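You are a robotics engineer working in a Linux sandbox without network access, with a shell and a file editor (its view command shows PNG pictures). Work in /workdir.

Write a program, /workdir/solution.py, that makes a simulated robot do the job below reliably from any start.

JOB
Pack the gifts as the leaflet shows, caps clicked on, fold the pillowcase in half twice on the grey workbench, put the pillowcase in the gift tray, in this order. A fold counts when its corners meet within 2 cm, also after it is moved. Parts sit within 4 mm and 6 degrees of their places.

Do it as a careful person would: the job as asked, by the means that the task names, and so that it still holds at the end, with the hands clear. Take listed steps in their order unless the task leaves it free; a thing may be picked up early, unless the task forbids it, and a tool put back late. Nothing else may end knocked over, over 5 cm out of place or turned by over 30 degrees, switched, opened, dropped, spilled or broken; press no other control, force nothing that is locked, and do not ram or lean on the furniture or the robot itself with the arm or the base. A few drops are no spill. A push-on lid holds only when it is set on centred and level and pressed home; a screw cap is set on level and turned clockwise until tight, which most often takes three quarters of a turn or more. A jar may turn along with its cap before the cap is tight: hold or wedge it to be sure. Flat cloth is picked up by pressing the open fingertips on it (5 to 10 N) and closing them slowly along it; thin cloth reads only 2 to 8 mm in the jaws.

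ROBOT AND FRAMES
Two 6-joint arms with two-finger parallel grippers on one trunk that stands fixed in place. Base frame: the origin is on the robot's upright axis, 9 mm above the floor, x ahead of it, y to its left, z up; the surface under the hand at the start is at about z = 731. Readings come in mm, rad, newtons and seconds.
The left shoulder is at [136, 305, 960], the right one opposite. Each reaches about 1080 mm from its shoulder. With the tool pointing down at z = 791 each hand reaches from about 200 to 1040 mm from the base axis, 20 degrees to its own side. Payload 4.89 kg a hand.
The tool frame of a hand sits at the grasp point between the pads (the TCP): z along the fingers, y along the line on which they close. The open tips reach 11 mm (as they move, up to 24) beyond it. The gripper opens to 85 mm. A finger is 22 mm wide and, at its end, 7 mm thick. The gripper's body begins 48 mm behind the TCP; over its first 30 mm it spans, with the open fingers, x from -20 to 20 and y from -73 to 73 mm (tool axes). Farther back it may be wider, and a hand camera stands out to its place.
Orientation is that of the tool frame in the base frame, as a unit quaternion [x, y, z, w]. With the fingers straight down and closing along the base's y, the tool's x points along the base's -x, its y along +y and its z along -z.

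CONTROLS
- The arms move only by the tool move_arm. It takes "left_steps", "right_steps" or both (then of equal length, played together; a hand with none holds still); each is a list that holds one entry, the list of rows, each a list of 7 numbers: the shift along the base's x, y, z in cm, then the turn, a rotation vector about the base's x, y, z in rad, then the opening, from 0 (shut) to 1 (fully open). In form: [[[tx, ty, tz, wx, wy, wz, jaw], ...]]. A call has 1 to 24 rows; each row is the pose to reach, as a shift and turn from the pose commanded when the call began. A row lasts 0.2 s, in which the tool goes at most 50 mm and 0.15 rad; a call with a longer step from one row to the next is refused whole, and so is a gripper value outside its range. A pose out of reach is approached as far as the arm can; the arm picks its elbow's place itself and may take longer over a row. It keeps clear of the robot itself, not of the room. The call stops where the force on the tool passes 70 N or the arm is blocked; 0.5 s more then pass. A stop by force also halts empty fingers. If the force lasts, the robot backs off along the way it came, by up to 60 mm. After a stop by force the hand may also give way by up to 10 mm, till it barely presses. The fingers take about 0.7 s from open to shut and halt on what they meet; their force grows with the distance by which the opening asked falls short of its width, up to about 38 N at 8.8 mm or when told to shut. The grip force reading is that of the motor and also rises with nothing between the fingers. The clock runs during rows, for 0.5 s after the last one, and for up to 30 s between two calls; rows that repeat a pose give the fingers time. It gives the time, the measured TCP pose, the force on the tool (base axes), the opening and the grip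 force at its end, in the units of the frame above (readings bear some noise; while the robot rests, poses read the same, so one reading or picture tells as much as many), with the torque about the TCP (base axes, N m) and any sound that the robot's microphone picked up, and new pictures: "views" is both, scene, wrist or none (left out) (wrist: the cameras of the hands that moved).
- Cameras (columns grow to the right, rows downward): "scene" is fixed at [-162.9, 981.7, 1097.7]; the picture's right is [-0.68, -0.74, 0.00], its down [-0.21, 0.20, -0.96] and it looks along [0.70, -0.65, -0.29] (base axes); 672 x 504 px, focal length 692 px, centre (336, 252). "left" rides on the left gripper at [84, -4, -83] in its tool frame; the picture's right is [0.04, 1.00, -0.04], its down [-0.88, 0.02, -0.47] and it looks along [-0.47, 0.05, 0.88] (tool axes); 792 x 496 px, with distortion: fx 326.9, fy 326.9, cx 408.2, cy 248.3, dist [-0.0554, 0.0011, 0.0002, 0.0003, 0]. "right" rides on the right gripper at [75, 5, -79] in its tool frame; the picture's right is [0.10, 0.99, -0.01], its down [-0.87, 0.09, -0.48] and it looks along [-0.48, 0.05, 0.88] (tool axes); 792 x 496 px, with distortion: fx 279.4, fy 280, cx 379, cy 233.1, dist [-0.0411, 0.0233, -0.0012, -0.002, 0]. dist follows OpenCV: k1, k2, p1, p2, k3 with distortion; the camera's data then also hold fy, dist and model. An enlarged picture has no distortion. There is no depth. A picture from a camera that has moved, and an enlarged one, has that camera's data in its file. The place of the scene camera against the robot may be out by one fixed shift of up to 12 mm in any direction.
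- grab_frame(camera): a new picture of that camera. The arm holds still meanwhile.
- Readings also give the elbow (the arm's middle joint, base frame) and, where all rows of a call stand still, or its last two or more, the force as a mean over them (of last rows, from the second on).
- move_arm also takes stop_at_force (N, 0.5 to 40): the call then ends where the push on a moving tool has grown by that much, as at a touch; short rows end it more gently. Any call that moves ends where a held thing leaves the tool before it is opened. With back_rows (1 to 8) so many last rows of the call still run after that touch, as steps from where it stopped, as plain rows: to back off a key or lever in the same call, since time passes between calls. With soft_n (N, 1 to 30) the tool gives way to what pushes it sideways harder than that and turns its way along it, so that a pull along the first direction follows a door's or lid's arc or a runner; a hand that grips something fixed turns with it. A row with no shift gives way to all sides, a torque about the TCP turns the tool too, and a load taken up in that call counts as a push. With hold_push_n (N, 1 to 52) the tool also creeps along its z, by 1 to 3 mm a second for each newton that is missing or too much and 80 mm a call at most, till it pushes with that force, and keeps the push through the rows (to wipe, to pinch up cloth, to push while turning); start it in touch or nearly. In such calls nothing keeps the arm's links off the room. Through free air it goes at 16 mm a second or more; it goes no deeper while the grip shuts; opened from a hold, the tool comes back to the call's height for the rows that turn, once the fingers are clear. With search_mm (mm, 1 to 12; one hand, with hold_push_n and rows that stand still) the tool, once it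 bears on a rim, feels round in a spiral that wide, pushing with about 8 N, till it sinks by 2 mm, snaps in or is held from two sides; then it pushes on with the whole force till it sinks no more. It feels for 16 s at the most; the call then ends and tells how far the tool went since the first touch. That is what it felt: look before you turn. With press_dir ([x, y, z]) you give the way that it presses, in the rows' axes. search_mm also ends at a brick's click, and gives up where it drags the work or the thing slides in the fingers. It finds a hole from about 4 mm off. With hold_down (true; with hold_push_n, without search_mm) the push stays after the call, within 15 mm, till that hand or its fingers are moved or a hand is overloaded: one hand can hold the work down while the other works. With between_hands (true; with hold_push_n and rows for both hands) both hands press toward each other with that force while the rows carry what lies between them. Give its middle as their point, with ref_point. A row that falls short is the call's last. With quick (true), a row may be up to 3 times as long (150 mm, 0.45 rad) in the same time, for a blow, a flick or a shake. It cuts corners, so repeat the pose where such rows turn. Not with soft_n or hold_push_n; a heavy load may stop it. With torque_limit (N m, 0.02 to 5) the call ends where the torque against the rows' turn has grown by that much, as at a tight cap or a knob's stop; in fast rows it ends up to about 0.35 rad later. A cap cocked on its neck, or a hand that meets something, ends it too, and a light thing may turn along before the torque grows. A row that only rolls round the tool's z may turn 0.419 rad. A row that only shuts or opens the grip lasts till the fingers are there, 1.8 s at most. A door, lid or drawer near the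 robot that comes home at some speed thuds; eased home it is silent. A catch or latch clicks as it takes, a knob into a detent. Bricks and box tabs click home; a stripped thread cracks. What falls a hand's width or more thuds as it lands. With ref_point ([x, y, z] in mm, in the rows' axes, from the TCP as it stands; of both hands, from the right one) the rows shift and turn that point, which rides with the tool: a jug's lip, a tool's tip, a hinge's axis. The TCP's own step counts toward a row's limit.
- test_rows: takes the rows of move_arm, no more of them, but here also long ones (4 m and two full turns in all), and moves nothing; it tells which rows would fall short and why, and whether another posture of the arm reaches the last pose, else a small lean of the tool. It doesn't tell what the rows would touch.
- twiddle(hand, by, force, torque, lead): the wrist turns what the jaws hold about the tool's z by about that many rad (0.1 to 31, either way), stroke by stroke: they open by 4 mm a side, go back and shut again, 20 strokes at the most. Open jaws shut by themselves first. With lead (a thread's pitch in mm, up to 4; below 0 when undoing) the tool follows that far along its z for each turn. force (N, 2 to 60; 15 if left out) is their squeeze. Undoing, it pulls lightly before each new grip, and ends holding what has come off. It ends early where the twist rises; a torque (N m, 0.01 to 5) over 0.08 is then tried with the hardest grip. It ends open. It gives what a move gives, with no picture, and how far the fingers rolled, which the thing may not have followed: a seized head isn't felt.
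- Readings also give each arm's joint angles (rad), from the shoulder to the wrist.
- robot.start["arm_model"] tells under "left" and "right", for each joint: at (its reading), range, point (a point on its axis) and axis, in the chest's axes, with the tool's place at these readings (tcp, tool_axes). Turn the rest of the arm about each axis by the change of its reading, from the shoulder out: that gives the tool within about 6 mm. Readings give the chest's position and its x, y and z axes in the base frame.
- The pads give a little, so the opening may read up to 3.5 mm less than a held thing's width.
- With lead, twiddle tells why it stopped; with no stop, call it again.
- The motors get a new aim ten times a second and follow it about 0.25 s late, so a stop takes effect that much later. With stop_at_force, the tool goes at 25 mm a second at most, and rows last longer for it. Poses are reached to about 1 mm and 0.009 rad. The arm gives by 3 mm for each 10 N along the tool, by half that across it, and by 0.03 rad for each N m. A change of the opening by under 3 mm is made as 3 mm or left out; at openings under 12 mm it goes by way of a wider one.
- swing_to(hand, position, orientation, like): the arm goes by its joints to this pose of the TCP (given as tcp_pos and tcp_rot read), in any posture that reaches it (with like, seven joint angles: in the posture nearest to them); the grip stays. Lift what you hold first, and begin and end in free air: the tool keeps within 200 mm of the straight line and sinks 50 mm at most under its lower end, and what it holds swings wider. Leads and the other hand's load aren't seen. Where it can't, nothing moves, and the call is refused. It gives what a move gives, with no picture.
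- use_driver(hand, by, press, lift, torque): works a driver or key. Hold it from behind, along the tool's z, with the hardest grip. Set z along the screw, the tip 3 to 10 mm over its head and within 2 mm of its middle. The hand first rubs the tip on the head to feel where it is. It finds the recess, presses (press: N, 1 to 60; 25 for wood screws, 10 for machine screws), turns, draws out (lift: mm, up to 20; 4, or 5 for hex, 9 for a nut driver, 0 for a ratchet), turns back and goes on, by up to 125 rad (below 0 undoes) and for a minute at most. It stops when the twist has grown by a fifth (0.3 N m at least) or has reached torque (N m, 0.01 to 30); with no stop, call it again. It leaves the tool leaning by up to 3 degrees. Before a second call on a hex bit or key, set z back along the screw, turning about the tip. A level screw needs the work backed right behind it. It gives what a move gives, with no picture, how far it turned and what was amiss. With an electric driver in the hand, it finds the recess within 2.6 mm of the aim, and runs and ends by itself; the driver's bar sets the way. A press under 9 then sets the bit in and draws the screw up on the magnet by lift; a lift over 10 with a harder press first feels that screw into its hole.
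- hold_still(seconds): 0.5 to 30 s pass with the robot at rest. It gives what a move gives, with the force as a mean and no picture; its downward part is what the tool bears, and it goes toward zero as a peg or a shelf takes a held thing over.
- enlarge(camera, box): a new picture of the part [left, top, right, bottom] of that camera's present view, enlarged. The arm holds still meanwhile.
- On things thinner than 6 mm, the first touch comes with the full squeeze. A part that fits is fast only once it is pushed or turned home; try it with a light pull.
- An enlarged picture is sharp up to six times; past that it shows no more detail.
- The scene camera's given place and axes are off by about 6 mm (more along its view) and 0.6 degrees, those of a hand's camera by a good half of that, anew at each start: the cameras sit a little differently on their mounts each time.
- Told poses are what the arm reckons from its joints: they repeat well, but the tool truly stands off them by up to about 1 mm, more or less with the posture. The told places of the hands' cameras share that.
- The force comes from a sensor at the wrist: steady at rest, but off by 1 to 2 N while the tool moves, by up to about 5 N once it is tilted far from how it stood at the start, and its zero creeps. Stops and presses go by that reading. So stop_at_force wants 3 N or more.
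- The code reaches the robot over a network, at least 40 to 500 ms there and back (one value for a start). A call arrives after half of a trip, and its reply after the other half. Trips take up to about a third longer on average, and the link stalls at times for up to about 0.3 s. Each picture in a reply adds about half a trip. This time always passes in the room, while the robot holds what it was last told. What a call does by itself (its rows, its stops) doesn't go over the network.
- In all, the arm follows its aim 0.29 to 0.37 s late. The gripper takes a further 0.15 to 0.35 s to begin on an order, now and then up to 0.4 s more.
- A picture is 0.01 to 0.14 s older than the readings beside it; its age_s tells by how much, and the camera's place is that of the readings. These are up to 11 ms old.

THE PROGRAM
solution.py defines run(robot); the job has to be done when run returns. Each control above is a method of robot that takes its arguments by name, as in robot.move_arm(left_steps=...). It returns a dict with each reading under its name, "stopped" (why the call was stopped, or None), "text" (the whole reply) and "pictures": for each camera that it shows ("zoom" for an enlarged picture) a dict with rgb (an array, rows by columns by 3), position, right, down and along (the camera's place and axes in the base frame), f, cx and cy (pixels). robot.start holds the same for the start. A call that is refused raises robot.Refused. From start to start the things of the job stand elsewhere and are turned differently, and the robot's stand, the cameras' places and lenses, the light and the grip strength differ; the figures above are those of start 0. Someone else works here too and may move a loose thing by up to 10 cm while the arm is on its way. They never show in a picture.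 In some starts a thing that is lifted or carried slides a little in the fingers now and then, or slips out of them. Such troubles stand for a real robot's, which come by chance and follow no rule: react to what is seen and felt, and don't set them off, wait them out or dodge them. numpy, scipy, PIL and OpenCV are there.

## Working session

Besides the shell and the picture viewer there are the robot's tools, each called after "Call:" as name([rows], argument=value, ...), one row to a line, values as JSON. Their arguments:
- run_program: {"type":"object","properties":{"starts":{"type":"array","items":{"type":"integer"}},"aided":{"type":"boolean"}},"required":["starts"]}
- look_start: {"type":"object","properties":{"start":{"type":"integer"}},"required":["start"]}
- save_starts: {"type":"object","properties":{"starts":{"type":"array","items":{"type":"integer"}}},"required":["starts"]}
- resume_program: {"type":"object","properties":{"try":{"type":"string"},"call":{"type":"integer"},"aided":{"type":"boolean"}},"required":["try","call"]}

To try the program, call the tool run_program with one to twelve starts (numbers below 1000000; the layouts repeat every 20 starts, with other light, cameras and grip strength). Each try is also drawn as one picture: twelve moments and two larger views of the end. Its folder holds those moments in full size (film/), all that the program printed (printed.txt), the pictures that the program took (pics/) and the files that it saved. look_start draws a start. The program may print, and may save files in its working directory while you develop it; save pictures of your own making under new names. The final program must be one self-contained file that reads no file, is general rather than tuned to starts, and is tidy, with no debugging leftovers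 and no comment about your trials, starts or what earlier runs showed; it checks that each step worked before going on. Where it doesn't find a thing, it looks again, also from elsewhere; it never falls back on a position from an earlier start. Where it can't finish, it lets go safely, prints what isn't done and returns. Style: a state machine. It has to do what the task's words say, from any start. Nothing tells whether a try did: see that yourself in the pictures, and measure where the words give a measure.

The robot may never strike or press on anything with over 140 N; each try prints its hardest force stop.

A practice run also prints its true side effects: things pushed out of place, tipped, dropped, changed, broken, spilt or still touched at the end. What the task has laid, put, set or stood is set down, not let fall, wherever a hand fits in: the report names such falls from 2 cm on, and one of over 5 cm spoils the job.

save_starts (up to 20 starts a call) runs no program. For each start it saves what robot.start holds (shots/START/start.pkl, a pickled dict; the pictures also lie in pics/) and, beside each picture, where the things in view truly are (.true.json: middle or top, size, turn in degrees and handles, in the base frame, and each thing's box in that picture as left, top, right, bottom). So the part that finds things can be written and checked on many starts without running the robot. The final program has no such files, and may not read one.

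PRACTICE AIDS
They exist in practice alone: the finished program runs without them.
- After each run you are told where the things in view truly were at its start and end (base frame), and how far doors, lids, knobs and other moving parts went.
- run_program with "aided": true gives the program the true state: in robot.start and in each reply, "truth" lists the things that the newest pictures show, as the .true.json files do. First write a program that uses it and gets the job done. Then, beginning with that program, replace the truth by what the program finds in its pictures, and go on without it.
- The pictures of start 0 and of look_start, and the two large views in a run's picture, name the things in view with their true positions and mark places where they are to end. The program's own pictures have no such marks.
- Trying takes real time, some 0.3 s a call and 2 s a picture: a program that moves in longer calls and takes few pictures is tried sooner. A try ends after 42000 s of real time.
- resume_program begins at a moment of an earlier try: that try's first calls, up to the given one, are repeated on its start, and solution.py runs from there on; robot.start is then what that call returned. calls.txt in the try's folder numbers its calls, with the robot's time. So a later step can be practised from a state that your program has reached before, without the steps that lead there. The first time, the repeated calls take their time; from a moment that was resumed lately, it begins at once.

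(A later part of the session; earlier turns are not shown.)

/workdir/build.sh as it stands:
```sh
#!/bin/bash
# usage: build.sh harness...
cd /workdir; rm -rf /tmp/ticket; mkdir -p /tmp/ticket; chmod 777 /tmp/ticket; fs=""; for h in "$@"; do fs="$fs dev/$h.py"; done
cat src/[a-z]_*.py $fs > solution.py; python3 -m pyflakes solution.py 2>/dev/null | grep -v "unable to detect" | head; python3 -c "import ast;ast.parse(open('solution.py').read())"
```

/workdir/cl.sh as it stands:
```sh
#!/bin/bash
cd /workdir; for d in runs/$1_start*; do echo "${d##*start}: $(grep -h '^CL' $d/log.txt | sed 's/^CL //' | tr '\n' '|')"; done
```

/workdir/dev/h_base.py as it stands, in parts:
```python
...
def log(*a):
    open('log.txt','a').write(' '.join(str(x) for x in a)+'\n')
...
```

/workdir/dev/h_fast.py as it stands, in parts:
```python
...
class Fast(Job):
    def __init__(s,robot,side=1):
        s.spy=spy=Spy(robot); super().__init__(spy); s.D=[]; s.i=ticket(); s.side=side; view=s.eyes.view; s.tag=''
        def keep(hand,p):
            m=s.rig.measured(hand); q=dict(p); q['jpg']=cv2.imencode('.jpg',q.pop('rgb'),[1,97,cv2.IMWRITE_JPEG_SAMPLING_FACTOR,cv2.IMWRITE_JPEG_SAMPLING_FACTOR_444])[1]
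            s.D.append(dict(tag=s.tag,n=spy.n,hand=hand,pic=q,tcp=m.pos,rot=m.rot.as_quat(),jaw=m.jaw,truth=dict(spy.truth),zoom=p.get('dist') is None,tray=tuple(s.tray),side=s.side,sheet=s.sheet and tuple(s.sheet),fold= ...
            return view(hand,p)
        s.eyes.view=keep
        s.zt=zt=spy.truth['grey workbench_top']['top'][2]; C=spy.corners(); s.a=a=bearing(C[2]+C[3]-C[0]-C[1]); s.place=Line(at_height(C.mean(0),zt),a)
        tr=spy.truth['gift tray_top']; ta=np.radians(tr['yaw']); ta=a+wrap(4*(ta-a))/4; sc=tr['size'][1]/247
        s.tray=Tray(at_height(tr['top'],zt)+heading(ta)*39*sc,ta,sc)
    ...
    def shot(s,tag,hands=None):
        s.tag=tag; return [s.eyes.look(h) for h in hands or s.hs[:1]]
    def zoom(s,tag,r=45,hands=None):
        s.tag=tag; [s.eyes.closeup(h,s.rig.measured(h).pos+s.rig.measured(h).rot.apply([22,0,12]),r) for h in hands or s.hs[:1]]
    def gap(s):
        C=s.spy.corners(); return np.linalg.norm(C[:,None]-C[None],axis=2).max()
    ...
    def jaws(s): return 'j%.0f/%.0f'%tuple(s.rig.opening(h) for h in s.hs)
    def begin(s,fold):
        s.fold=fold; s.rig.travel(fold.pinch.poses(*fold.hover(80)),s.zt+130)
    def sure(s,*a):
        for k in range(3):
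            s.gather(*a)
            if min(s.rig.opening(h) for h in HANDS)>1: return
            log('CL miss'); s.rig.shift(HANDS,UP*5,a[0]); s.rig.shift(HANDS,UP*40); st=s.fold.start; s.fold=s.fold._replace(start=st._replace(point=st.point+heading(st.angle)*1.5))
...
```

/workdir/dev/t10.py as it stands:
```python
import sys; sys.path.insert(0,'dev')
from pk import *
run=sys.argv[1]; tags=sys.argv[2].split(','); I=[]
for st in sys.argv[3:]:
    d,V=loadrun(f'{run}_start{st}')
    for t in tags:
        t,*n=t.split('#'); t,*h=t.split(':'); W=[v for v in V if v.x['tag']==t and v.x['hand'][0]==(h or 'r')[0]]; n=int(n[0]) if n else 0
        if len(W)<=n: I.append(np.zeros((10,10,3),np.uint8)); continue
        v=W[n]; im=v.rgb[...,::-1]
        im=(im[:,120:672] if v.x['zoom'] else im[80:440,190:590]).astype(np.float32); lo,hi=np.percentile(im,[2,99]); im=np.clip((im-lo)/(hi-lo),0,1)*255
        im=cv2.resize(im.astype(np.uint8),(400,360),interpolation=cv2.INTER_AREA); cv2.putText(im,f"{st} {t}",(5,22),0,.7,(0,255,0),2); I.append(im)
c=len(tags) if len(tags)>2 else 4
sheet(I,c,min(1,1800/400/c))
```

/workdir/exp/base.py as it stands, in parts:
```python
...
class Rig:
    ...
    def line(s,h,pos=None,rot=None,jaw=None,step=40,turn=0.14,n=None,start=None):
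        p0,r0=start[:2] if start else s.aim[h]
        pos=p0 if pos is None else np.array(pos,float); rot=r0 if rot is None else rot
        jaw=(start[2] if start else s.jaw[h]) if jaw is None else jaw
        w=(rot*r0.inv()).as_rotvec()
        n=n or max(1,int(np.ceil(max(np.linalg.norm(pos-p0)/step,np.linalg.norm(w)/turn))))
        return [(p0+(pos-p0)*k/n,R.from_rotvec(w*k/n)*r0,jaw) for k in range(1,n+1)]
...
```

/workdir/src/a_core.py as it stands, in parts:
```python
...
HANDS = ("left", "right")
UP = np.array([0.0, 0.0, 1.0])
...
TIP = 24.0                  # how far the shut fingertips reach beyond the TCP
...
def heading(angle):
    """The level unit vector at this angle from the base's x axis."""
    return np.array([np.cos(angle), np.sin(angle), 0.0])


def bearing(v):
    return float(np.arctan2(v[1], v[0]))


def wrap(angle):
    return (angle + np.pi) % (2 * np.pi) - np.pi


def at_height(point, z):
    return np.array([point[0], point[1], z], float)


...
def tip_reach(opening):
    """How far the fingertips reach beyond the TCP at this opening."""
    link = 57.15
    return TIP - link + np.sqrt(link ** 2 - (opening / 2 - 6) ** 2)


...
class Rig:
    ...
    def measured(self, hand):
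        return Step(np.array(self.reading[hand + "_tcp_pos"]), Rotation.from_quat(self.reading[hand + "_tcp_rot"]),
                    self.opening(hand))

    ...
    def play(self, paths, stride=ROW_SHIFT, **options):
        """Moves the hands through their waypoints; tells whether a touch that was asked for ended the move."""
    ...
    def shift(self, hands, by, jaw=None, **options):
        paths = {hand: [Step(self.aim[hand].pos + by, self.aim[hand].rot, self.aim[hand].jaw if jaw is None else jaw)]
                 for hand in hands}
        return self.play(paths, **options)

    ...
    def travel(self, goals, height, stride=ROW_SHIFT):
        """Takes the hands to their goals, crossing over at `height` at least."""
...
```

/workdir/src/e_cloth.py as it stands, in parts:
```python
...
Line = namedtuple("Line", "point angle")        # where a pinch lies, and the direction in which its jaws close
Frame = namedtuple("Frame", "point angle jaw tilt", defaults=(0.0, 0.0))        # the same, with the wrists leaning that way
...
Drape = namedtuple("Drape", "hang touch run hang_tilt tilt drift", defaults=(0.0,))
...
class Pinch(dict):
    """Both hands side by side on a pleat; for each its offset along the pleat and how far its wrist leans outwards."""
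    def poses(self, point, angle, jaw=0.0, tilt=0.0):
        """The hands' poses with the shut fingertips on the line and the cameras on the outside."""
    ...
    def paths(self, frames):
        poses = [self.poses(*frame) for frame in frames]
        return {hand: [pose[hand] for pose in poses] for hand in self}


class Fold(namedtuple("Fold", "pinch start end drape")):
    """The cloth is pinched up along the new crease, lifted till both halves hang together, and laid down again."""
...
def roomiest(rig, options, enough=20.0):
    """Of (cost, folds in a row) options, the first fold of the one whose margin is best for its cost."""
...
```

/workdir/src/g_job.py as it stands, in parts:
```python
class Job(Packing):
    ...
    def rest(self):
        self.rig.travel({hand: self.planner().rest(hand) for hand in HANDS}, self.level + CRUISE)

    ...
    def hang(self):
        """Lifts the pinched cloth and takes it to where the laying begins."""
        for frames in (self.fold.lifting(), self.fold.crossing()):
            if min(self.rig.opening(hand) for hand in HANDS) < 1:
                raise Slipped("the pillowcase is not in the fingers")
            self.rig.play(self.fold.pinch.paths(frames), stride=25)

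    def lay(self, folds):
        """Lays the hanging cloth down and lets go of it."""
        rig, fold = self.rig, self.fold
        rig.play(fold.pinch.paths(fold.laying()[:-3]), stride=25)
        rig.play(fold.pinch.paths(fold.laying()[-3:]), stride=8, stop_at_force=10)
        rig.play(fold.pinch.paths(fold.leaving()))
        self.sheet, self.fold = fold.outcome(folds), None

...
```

```bash
cd /workdir && cat > dev/h_face.py <<'EOF'
def edge_line(s,side=0):
    b=s.spy.truth['grey workbench_top']; N=s.a+np.pi; N=N+wrap(4*(np.radians(b['yaw'])-N))/4; e=np.array(b['top'])+heading(N)*b['size'][1]/2; return Line(e,N)
def E(s,P):   # out, along(right), up
    e=edge_line(s); return (np.array(P)-e.point)@np.array([heading(e.angle),heading(e.angle+np.pi/2),UP]).T
def W(s,o,v,z=0):
    e=edge_line(s); return e.point+heading(e.angle)*o+heading(e.angle+np.pi/2)*v+UP*z
def p3(Q): return ' '.join(','.join('%d'%round(x) for x in q) for q in Q)
def fold90(s,off=-3):
    s.rest(); P=s.place; A,L=heading(P.angle),heading(P.angle+np.pi/2); pinch=Pinch(left=(-129,0),right=(129,0)); opts=[]
    for turn,back,side,ht,t in itertools.product((90,80,70),(40,10),(-25,25,-70),(.5,.2),(.5,.3)):
        an=P.angle+np.pi-np.radians(turn); mid=P.point-A*back+L*side
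        opts.append(((90-turn)+(40-back)/10+abs(side+25)/20+(.5-ht)*20+(.5-t)*10,[Fold(pinch,Line(P.point+A*off,P.angle+np.pi),Line(mid+heading(an)*102,an),Drape(205,205,250,ht,t))]))
    f=roomiest(s.rig,opts,20); s.begin(f); s.sure(48,8,1); s.hang(); s.lay(1); s.shot('strip'); C=E(s,s.C()); log('CL',p3((C[:2]-C[:1:-1])[:,:2]))
def press(s,P,line,F=3):
    rig=s.rig; rig.travel(P.poses(line.point+UP*40,line.angle,0),s.zt+100); rig.play(P.paths([Frame(line.point+UP*8,line.angle)]),stride=12)
    rig.play({h:[rig.aim[h]]*6 for h in HANDS},hold_push_n=F)
def drag(s,P,line,F=3):
    rig=s.rig; rig.play({h:[p._replace(pos=at_height(p.pos,rig.aim[h].pos[2]))] for h,p in P.poses(line.point,line.angle).items()},stride=10,hold_push_n=F)
def slide(s,d,pair=(1,2),inset=50):
    C=s.C(); t=bearing(C[1]+C[2]-C[0]-C[3]); m=at_height(C[list(pair)].mean(0),s.zt); P=Pinch(right=(-20,0),left=(-170,0))
    v=E(s,(C[0]+C[3])/2)[1]; press(s,P,Line(m-heading(t)*inset,t)); 
    for x in np.atleast_1d(d):
        drag(s,P,Line(W(s,x-inset,v),edge_line(s).angle)); s.zoom('dr',70,HANDS); log('CL d%d'%x,p3(E(s,s.C())[[1,2]]-(0,v,0)))
    s.rig.shift(HANDS,UP*70,stride=25); s.shot('slid'); C=E(s,s.C()); log('CL',p3(C-(0,v,0))); return v
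def lower_tip(s,o,v,z,j,t):
    N=edge_line(s).angle; out=heading(N); c=out*np.cos(t)-UP*np.sin(t); k=-out*np.sin(t)-UP*np.cos(t); w=max(j,3)
    return Frame(W(s,o,v,z)-c*w/2+k*(TIP-tip_reach(w)),N,j,t)
EOF
cat > dev/x5.py <<'EOF'
def trial(s):
    fold90(s); slide(s,[[20,30],[25,35,45]][s.i%2],inset=60)
EOF
./build.sh h_base h_fast h_face x5
```

```text
(no output)
```

Call:
run_program(starts=[1,3], aided=true)

```text
start 1: the program ran to its end; ended at 47 s after 22 calls; force stops 0; side effects: none; picture: runs/049_start1/film.png
truly, at the start (base frame, mm): pillow mist bottle middle [639.0, 324.0, 788.0], turned 152.0 degrees; sleep balm jar middle [489.0, 311.0, 761.0], turned -63.0 degrees; lavender oil bottle middle [625.0, 209.0, 777.0], turned -41.0 degrees; white spray cap middle [753.0, 229.0, 753.0], turned 15.0 degrees; balm lid middle [709.0, 295.0, 747.0], turned -1.0 degrees; pillowcase middle [638.0, -65.0, 732.0], its own corners [[434.0, 94.0, 732.0], [431.0, -208.0, 732.0], [833.0, -218.0, 733.0], [837.0, 84.0, 732.0]], 100% lying open; grey workbench top [812.0, -96.0, 731.0], turned -90.0 degrees; gift tray top [579.0, -430.0, 735.0], turned -90.0 degrees; small gift board middle [622.0, 269.0, 735.0], turned -110.0 degrees; gift tray middle [616.0, -430.0, 750.0], turned -90.0 degrees; gift set leaflet middle [1009.0, -68.0, 858.0], turned -85.0 degrees
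truly, at the end (base frame, mm): pillow mist bottle middle [639.0, 324.0, 788.0], turned 152.0 degrees; sleep balm jar middle [489.0, 311.0, 761.0], turned -63.0 degrees; lavender oil bottle middle [625.0, 209.0, 777.0], turned -41.0 degrees; white spray cap middle [753.0, 229.0, 753.0], turned 15.0 degrees; balm lid middle [709.0, 295.0, 747.0], turned -1.0 degrees; pillowcase middle [532.0, -74.0, 732.0], its own corners [[686.0, -175.0, 732.0], [389.0, -163.0, 722.0], [380.0, -165.0, 720.0], [677.0, -176.0, 734.0]], 52% lying open; grey workbench top [812.0, -96.0, 731.0], turned -90.0 degrees; small gift board middle [622.0, 269.0, 735.0], turned -110.0 degrees; gift tray middle [616.0, -430.0, 750.0], turned -90.0 degrees

start 3: the program ran to its end; ended at 55 s after 25 calls; force stops 0; side effects: none; picture: runs/049_start3/film.png
truly, at the start (base frame, mm): pillow mist bottle middle [657.0, 317.0, 798.0], turned -26.0 degrees; sleep balm jar middle [437.0, 303.0, 767.0], turned 163.0 degrees; lavender oil bottle middle [507.0, 359.0, 786.0], turned -45.0 degrees; white spray cap middle [639.0, 359.0, 758.0], turned -110.0 degrees; balm lid middle [490.0, 230.0, 752.0], turned 162.0 degrees; pillowcase middle [558.0, -12.0, 737.0], its own corners [[353.0, 146.0, 737.0], [351.0, -156.0, 737.0], [754.0, -163.0, 738.0], [756.0, 138.0, 737.0]], 100% lying open; grey workbench top [732.0, -41.0, 736.0], turned -90.0 degrees; gift tray top [497.0, -377.0, 740.0], turned -90.0 degrees; small gift board middle [562.0, 317.0, 740.0], turned -63.0 degrees; gift tray middle [539.0, -377.0, 757.0], turned -90.0 degrees
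truly, at the end (base frame, mm): pillow mist bottle middle [657.0, 317.0, 798.0], turned -26.0 degrees; sleep balm jar middle [437.0, 303.0, 767.0], turned 163.0 degrees; lavender oil bottle middle [507.0, 359.0, 786.0], turned -45.0 degrees; white spray cap middle [639.0, 359.0, 758.0], turned -110.0 degrees; balm lid middle [490.0, 230.0, 752.0], turned 162.0 degrees; pillowcase middle [437.0, -17.0, 735.0], its own corners [[593.0, -114.0, 737.0], [314.0, -110.0, 707.0], [308.0, -113.0, 702.0], [583.0, -116.0, 739.0]], 50% lying open; grey workbench top [732.0, -41.0, 736.0], turned -90.0 degrees; small gift board middle [562.0, 317.0, 740.0], turned -63.0 degrees; gift tray middle [539.0, -377.0, 757.0], turned -90.0 degrees
```

```bash
cd /workdir && ./cl.sh 049; python3 dev/t10.py 049 dr#1,dr:l#1,dr#-1,slid 1 3; tail -1 runs/049_start*/calls.txt
```

```text
1: -9,-1 -9,-2|d20 16,-3,0 25,-1,2|d30 23,-3,-8 32,-1,-10|-274,8,1 23,-3,-9 32,-1,-11 -265,10,3|
3: -7,-2 -10,-2|d25 18,-2,-5 28,0,-7|d35 23,-2,-14 30,1,-18|d45 18,-2,-28 27,1,-32|-261,2,1 17,-2,-29 24,1,-34 -251,4,3|
tail: option used in invalid context -- 1
```

View /workdir/v/a.jpg

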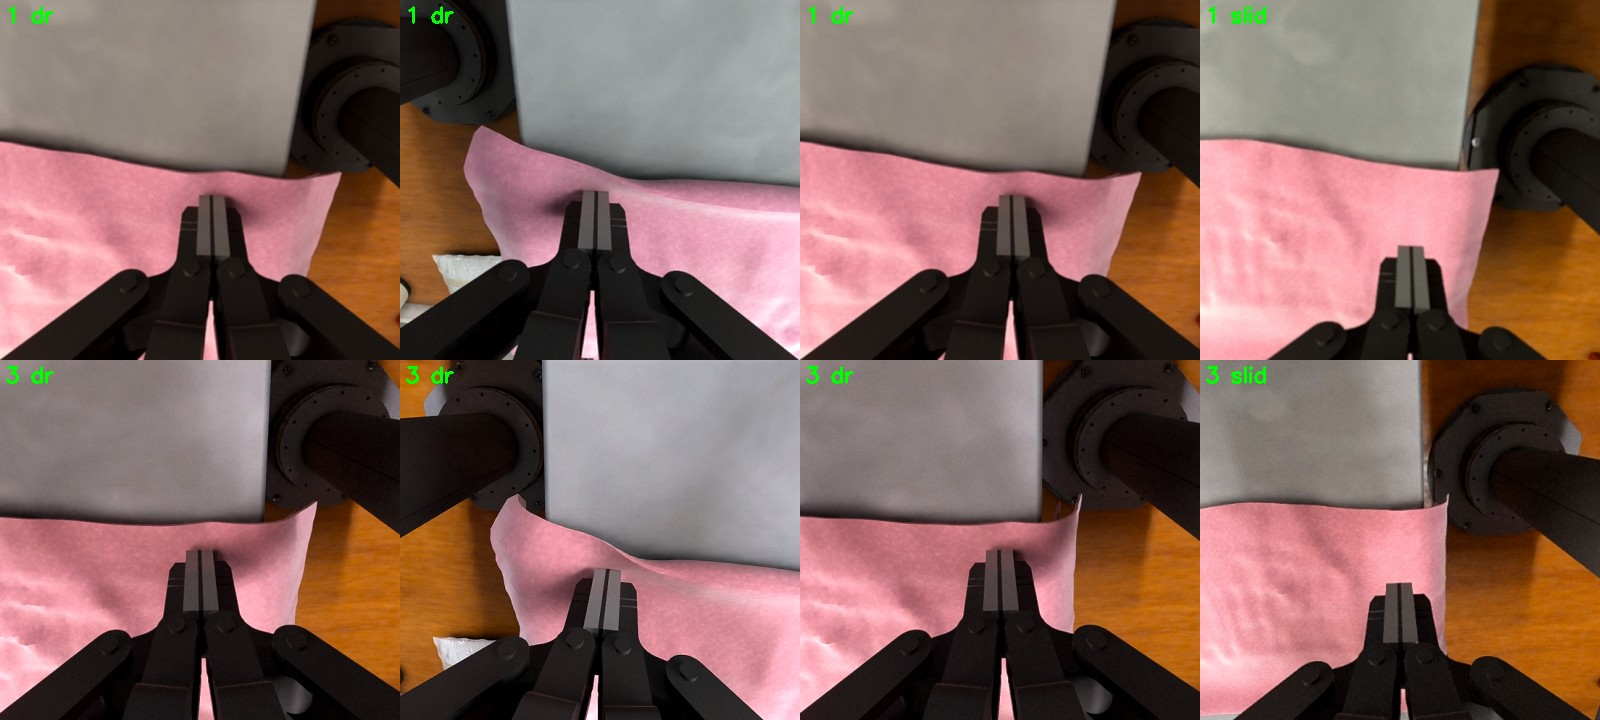

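```bash
cd /workdir && cat >> dev/h_face.py <<'EOF'
def face_grip(s,P,v,d=29,t=.7,w=70,pics=True):
    rig=s.rig; F=lambda o,z,j=w:lower_tip(s,o+d-29,v,z,j,t)
    rig.travel(P.poses(*F(42,40)),s.zt+90); rig.play(P.paths([F(42,0),F(38,-24),F(30,-28),F(13,-27)]),stride=10)
    if pics: s.zoom('g0',60,HANDS)
    rig.play(P.paths([F(16,-16),F(12,-5),F(33-d,3)]),stride=5)
    if pics: s.zoom('g1',60,HANDS)
    with suppress(Slipped): rig.play(P.paths([F(33-d,3,j) for j in (*np.linspace(w,10,7)[1:],0,0)]))
    s.zoom('g2',60,HANDS); log('CL',s.jaws(),p3(held(s)))
def held(s,h='right'):
    m=s.rig.measured(h); Q=m.rot.inv().apply(s.C()-m.pos); Q[:,2]=TIP-Q[:,2]; return Q[np.linalg.norm(Q,axis=1)<70][:,[0,2]]
def fold_over(s,P,v,t=.7,te=-.4,apex=95,extra=0):
    rig=s.rig; N=edge_line(s).angle; H=held(s).mean(0); a=-P['right'][0]
    def goal(): f=E(s,s.C())[[0,3]].mean(0); return f[0]+H[1]-extra,f[1]-(H[0]-a)
    o1,v1=goal(); K=np.linspace(0,1,19)[1:]
    rig.play(P.paths([Frame(W(s,3+(o1+12-3)*k,v+(v1-v)*k,5+25*k+apex*np.sin(np.pi*k)*.85),N,0,t+(te-t)*k) for k in K]),stride=25)
    s.zoom('f0',70,HANDS); o2,v2=goal(); log('CL mv%d,%d'%(o2-o1,v2-v1))
    rig.play(P.paths([Frame(W(s,o2,v2,20),N,0,te)])); rig.play(P.paths([Frame(W(s,o2,v2,9),N,0,te)]),stride=4,stop_at_force=6); s.zoom('f1',60)
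    rig.play(P.paths([Frame(W(s,o2-b,v2,z),N,28,te) for b,z in ((0,15),(0,15),(0,15),(8,17),(16,20),(25,24),(25,60),(0,110))]))
    s.shot('f2',HANDS); C=E(s,s.C()); log('CL f2',p3((C[[1,2,3]]-C[0])),'G%.0f'%s.gap(),'z%d'%(s.spy.truth['pillowcase']['top_z']-s.zt))
EOF
cat > dev/x5.py <<'EOF'
def trial(s):
    fold90(s); v=slide(s,29,inset=60); P=Pinch(right=(-16,0),left=(-170,0)); face_grip(s,P,v); fold_over(s,P,v)
EOF
sed -i 's/Drape(205,205,250,ht,t)/Drape(225,205,250,ht,t)/' dev/h_face.py
./build.sh h_base h_fast h_face x5
```

```text
(no output)
```

Call:
run_program(starts=[1,3], aided=true)

```text
start 1: the program ran to its end; ended at 68 s after 38 calls; force stops 0; side effects: none; picture: runs/050_start1/film.png
truly, at the start (base frame, mm): pillow mist bottle middle [639.0, 324.0, 788.0], turned 152.0 degrees; sleep balm jar middle [489.0, 311.0, 761.0], turned -63.0 degrees; lavender oil bottle middle [625.0, 209.0, 777.0], turned -41.0 degrees; white spray cap middle [753.0, 229.0, 753.0], turned 15.0 degrees; balm lid middle [709.0, 295.0, 747.0], turned -1.0 degrees; pillowcase middle [638.0, -65.0, 732.0], its own corners [[434.0, 94.0, 732.0], [431.0, -208.0, 732.0], [833.0, -218.0, 733.0], [837.0, 84.0, 732.0]], 100% lying open; grey workbench top [812.0, -96.0, 731.0], turned -90.0 degrees; gift tray top [579.0, -430.0, 735.0], turned -90.0 degrees; small gift board middle [622.0, 269.0, 735.0], turned -110.0 degrees; gift tray middle [616.0, -430.0, 750.0], turned -90.0 degrees; gift set leaflet middle [1009.0, -68.0, 858.0], turned -85.0 degrees
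truly, at the end (base frame, mm): pillow mist bottle middle [639.0, 324.0, 788.0], turned 152.0 degrees; sleep balm jar middle [489.0, 311.0, 761.0], turned -63.0 degrees; lavender oil bottle middle [625.0, 209.0, 777.0], turned -41.0 degrees; white spray cap middle [753.0, 229.0, 753.0], turned 15.0 degrees; balm lid middle [709.0, 295.0, 747.0], turned -1.0 degrees; pillowcase middle [612.0, -72.0, 736.0], its own corners [[687.0, -164.0, 732.0], [678.0, -167.0, 738.0], [691.0, -168.0, 733.0], [676.0, -166.0, 734.0]], 27% lying open; grey workbench top [812.0, -96.0, 731.0], turned -90.0 degrees; gift tray top [579.0, -430.0, 735.0], turned -90.0 degrees; gift tray middle [616.0, -430.0, 750.0], turned -90.0 degrees; small gift board middle [622.0, 269.0, 735.0], turned -110.0 degrees; gift set leaflet middle [1009.0, -68.0, 858.0], turned -85.0 degrees

start 3: the program ran to its end; ended at 80 s after 38 calls; force stops 0; side effects: none; picture: runs/050_start3/film.png
truly, at the start (base frame, mm): pillow mist bottle middle [657.0, 317.0, 798.0], turned -26.0 degrees; sleep balm jar middle [437.0, 303.0, 767.0], turned 163.0 degrees; lavender oil bottle middle [507.0, 359.0, 786.0], turned -45.0 degrees; white spray cap middle [639.0, 359.0, 758.0], turned -110.0 degrees; balm lid middle [490.0, 230.0, 752.0], turned 162.0 degrees; pillowcase middle [558.0, -12.0, 737.0], its own corners [[353.0, 146.0, 737.0], [351.0, -156.0, 737.0], [754.0, -163.0, 738.0], [756.0, 138.0, 737.0]], 100% lying open; grey workbench top [732.0, -41.0, 736.0], turned -90.0 degrees; gift tray top [497.0, -377.0, 740.0], turned -90.0 degrees; small gift board middle [562.0, 317.0, 740.0], turned -63.0 degrees; gift tray middle [539.0, -377.0, 757.0], turned -90.0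 degrees
truly, at the end (base frame, mm): pillow mist bottle middle [657.0, 317.0, 798.0], turned -26.0 degrees; sleep balm jar middle [437.0, 303.0, 767.0], turned 163.0 degrees; lavender oil bottle middle [507.0, 359.0, 786.0], turned -45.0 degrees; white spray cap middle [639.0, 359.0, 758.0], turned -110.0 degrees; balm lid middle [490.0, 230.0, 752.0], turned 162.0 degrees; pillowcase middle [537.0, -19.0, 741.0], its own corners [[608.0, -113.0, 737.0], [603.0, -116.0, 743.0], [615.0, -116.0, 737.0], [599.0, -114.0, 739.0]], 27% lying open; grey workbench top [732.0, -41.0, 736.0], turned -90.0 degrees; gift tray top [497.0, -377.0, 740.0], turned -90.0 degrees; small gift board middle [562.0, 317.0, 740.0], turned -63.0 degrees; gift tray middle [539.0, -377.0, 757.0], turned -90.0 degrees; gift set leaflet middle [957.0, -128.0, 878.0], turned -99.0 degrees
```

```bash
cd /workdir && ./cl.sh 050; sed -i 's/^c=len(tags) if len(tags)>2 else 4/c=len(tags) if 2<len(tags)<7 else 5 if len(tags)==10 else 4/' dev/t10.py; python3 dev/t10.py 050 g0,g1,g2,f0,f2,g0:l,g1:l,g2:l,f0:l,f2:l 1
```

```text
1: -9,-1 -9,-1|d29 20,0,-7 30,1,-10|-277,0,1 21,0,-7 30,1,-10 -268,1,3|j2/4 9,21 9,33|mv0,0|f2 9,3,6 -4,4,1 11,2,2 G15 z33|
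3: -8,-1 -9,-1|d29 20,0,-8 29,1,-10|-277,0,1 21,0,-8 29,1,-10 -269,2,3|j3/3 11,19 10,30|mv0,0|f2 5,3,6 -7,3,0 9,1,2 G16 z28|
```

View /workdir/v/a.jpg

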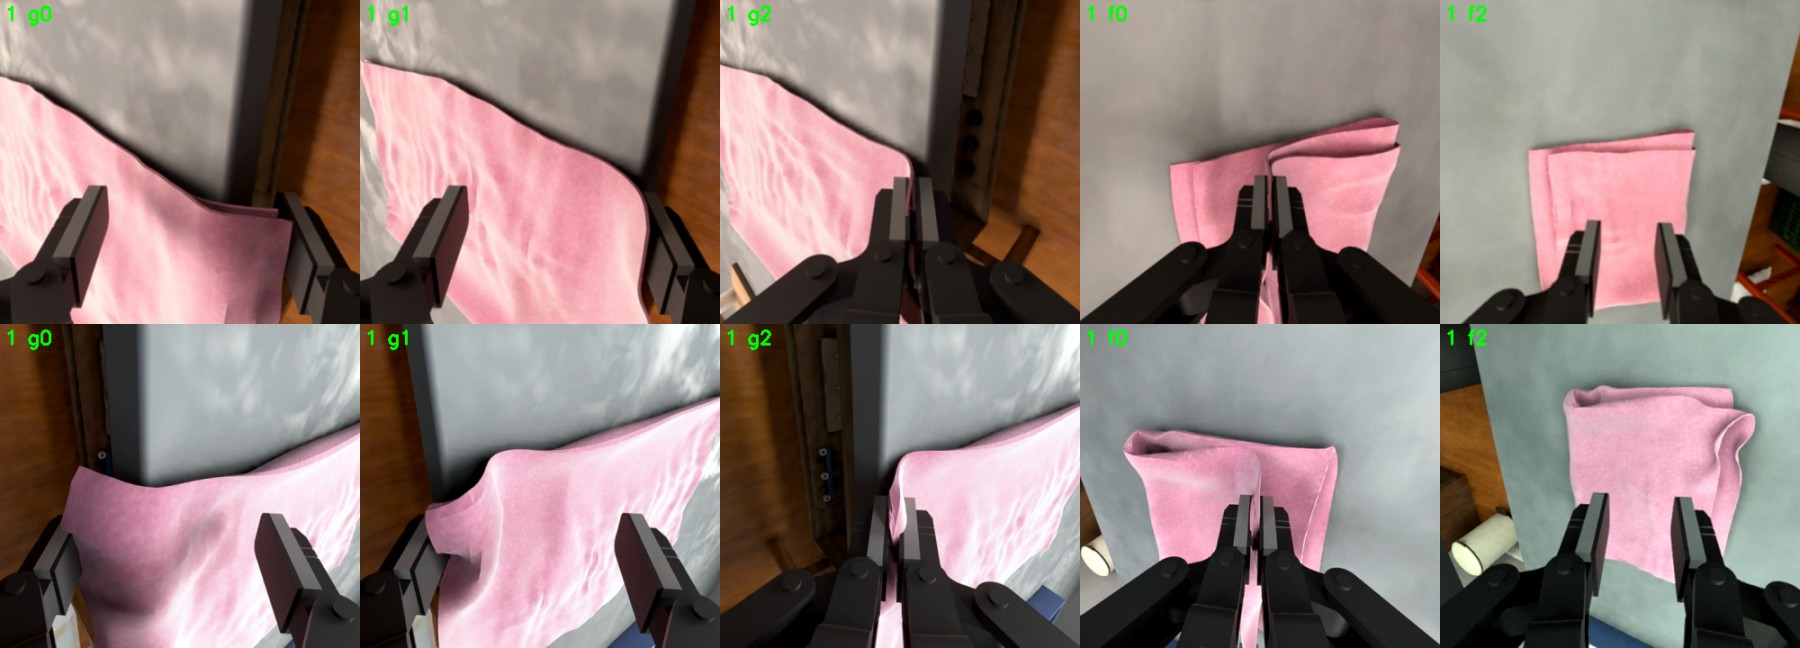

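```bash
cd /workdir && ls && cat build.sh && wc -l src/*.py dev/*.py && cat dev/h_face.py dev/x5.py
```

```text
best_047.py
build.sh
cl.sh
dev
exp
last.sh
mont.py
pics
runs
shots
solution.py
src
src_bak_046
src_old
start0
sum.py
tr.sh
v
#!/bin/bash
# usage: build.sh harness...
cd /workdir; rm -rf /tmp/ticket; mkdir -p /tmp/ticket; chmod 777 /tmp/ticket; fs=""; for h in "$@"; do fs="$fs dev/$h.py"; done
cat src/[a-z]_*.py $fs > solution.py; python3 -m pyflakes solution.py 2>/dev/null | grep -v "unable to detect" | head; python3 -c "import ast;ast.parse(open('solution.py').read())"
   281 src/a_core.py
   297 src/b_view.py
   388 src/c_find.py
   111 src/c_sheet.py
   187 src/d_grip.py
   163 src/e_cloth.py
   308 src/f_pack.py
   161 src/g_job.py
    19 dev/data.py
    39 dev/h_base.py
    38 dev/h_c2.py
    47 dev/h_c3.py
    21 dev/h_c4.py
    37 dev/h_cloth.py
    35 dev/h_data.py
    46 dev/h_face.py
    84 dev/h_fast.py
    26 dev/h_folds.py
    70 dev/h_job.py
    33 dev/h_k1.py
    66 dev/h_k2.py
    34 dev/h_k3.py
    46 dev/h_k4.py
    42 dev/h_k5.py
    47 dev/h_k6.py
    43 dev/h_k7.py
    58 dev/h_k8.py
     3 dev/h_key.py
    87 dev/h_lab.py
    17 dev/h_map.py
    46 dev/h_p1.py
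    18 dev/h_p2.py
    43 dev/h_pack.py
     7 dev/mkkey.py
    13 dev/moved.py
    22 dev/pk.py
    22 dev/plan_dbg.py
    17 dev/plan_test.py
    28 dev/reach2.py
    13 dev/reach3.py
    16 dev/reach4.py
    12 dev/reach5.py
    15 dev/reach6.py
    18 dev/reach7.py
    11 dev/t1.py
    13 dev/t10.py
    21 dev/t2.py
     8 dev/t3.py
    11 dev/t4.py
    12 dev/t5.py
     9 dev/t6.py
    15 dev/t7.py
    10 dev/t8.py
     9 dev/t9.py
    12 dev/t_cal.py
    25 dev/t_find.py
     9 dev/t_leaf.py
    13 dev/t_parts.py
    23 dev/t_plan.py
    12 dev/t_tray.py
     6 dev/x1.py
     5 dev/x2.py
    36 dev/x3.py
    36 dev/x4.py
     2 dev/x5.py
  3422 total
def edge_line(s,side=0):
    b=s.spy.truth['grey workbench_top']; N=s.a+np.pi; N=N+wrap(4*(np.radians(b['yaw'])-N))/4; e=np.array(b['top'])+heading(N)*b['size'][1]/2; return Line(e,N)
def E(s,P):   # out, along(right), up
    e=edge_line(s); return (np.array(P)-e.point)@np.array([heading(e.angle),heading(e.angle+np.pi/2),UP]).T
def W(s,o,v,z=0):
    e=edge_line(s); return e.point+heading(e.angle)*o+heading(e.angle+np.pi/2)*v+UP*z
def p3(Q): return ' '.join(','.join('%d'%round(x) for x in q) for q in Q)
def fold90(s,off=-3):
    s.rest(); P=s.place; A,L=heading(P.angle),heading(P.angle+np.pi/2); pinch=Pinch(left=(-129,0),right=(129,0)); opts=[]
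    for turn,back,side,ht,t in itertools.product((90,80,70),(40,10),(-25,25,-70),(.5,.2),(.5,.3)):
        an=P.angle+np.pi-np.radians(turn); mid=P.point-A*back+L*side
        opts.append(((90-turn)+(40-back)/10+abs(side+25)/20+(.5-ht)*20+(.5-t)*10,[Fold(pinch,Line(P.point+A*off,P.angle+np.pi),Line(mid+heading(an)*102,an),Drape(225,205,250,ht,t))]))
    f=roomiest(s.rig,opts,20); s.begin(f); s.sure(48,8,1); s.hang(); s.lay(1); s.shot('strip'); C=E(s,s.C()); log('CL',p3((C[:2]-C[:1:-1])[:,:2]))
def press(s,P,line,F=3):
    rig=s.rig; rig.travel(P.poses(line.point+UP*40,line.angle,0),s.zt+100); rig.play(P.paths([Frame(line.point+UP*8,line.angle)]),stride=12)
    rig.play({h:[rig.aim[h]]*6 for h in HANDS},hold_push_n=F)
def drag(s,P,line,F=3):
    rig=s.rig; rig.play({h:[p._replace(pos=at_height(p.pos,rig.aim[h].pos[2]))] for h,p in P.poses(line.point,line.angle).items()},stride=10,hold_push_n=F)
def slide(s,d,pair=(1,2),inset=50):
    C=s.C(); t=bearing(C[1]+C[2]-C[0]-C[3]); m=at_height(C[list(pair)].mean(0),s.zt); P=Pinch(right=(-20,0),left=(-170,0))
    v=E(s,(C[0]+C[3])/2)[1]; press(s,P,Line(m-heading(t)*inset,t)); 
    for x in np.atleast_1d(d):
        drag(s,P,Line(W(s,x-inset,v),edge_line(s).angle)); s.zoom('dr',70,HANDS); log('CL d%d'%x,p3(E(s,s.C())[[1,2]]-(0,v,0)))
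    s.rig.shift(HANDS,UP*70,stride=25); s.shot('slid'); C=E(s,s.C()); log('CL',p3(C-(0,v,0))); return v
def lower_tip(s,o,v,z,j,t):
    N=edge_line(s).angle; out=heading(N); c=out*np.cos(t)-UP*np.sin(t); k=-out*np.sin(t)-UP*np.cos(t); w=max(j,3)
    return Frame(W(s,o,v,z)-c*w/2+k*(TIP-tip_reach(w)),N,j,t)
def face_grip(s,P,v,d=29,t=.7,w=70,pics=True):
    rig=s.rig; F=lambda o,z,j=w:lower_tip(s,o+d-29,v,z,j,t)
    rig.travel(P.poses(*F(42,40)),s.zt+90); rig.play(P.paths([F(42,0),F(38,-24),F(30,-28),F(13,-27)]),stride=10)
    if pics: s.zoom('g0',60,HANDS)
    rig.play(P.paths([F(16,-16),F(12,-5),F(33-d,3)]),stride=5)
    if pics: s.zoom('g1',60,HANDS)
    with suppress(Slipped): rig.play(P.paths([F(33-d,3,j) for j in (*np.linspace(w,10,7)[1:],0,0)]))
    s.zoom('g2',60,HANDS); log('CL',s.jaws(),p3(held(s)))
def held(s,h='right'):
    m=s.rig.measured(h); Q=m.rot.inv().apply(s.C()-m.pos); Q[:,2]=TIP-Q[:,2]; return Q[np.linalg.norm(Q,axis=1)<70][:,[0,2]]
def fold_over(s,P,v,t=.7,te=-.4,apex=95,extra=0):
    rig=s.rig; N=edge_line(s).angle; H=held(s).mean(0); a=-P['right'][0]
    def goal(): f=E(s,s.C())[[0,3]].mean(0); return f[0]+H[1]-extra,f[1]-(H[0]-a)
    o1,v1=goal(); K=np.linspace(0,1,19)[1:]
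    rig.play(P.paths([Frame(W(s,3+(o1+12-3)*k,v+(v1-v)*k,5+25*k+apex*np.sin(np.pi*k)*.85),N,0,t+(te-t)*k) for k in K]),stride=25)
    s.zoom('f0',70,HANDS); o2,v2=goal(); log('CL mv%d,%d'%(o2-o1,v2-v1))
    rig.play(P.paths([Frame(W(s,o2,v2,20),N,0,te)])); rig.play(P.paths([Frame(W(s,o2,v2,9),N,0,te)]),stride=4,stop_at_force=6); s.zoom('f1',60)
    rig.play(P.paths([Frame(W(s,o2-b,v2,z),N,28,te) for b,z in ((0,15),(0,15),(0,15),(8,17),(16,20),(25,24),(25,60),(0,110))]))
    s.shot('f2',HANDS); C=E(s,s.C()); log('CL f2',p3((C[[1,2,3]]-C[0])),'G%.0f'%s.gap(),'z%d'%(s.spy.truth['pillowcase']['top_z']-s.zt))
def trial(s):
    fold90(s); v=slide(s,29,inset=60); P=Pinch(right=(-16,0),left=(-170,0)); face_grip(s,P,v); fold_over(s,P,v)
```

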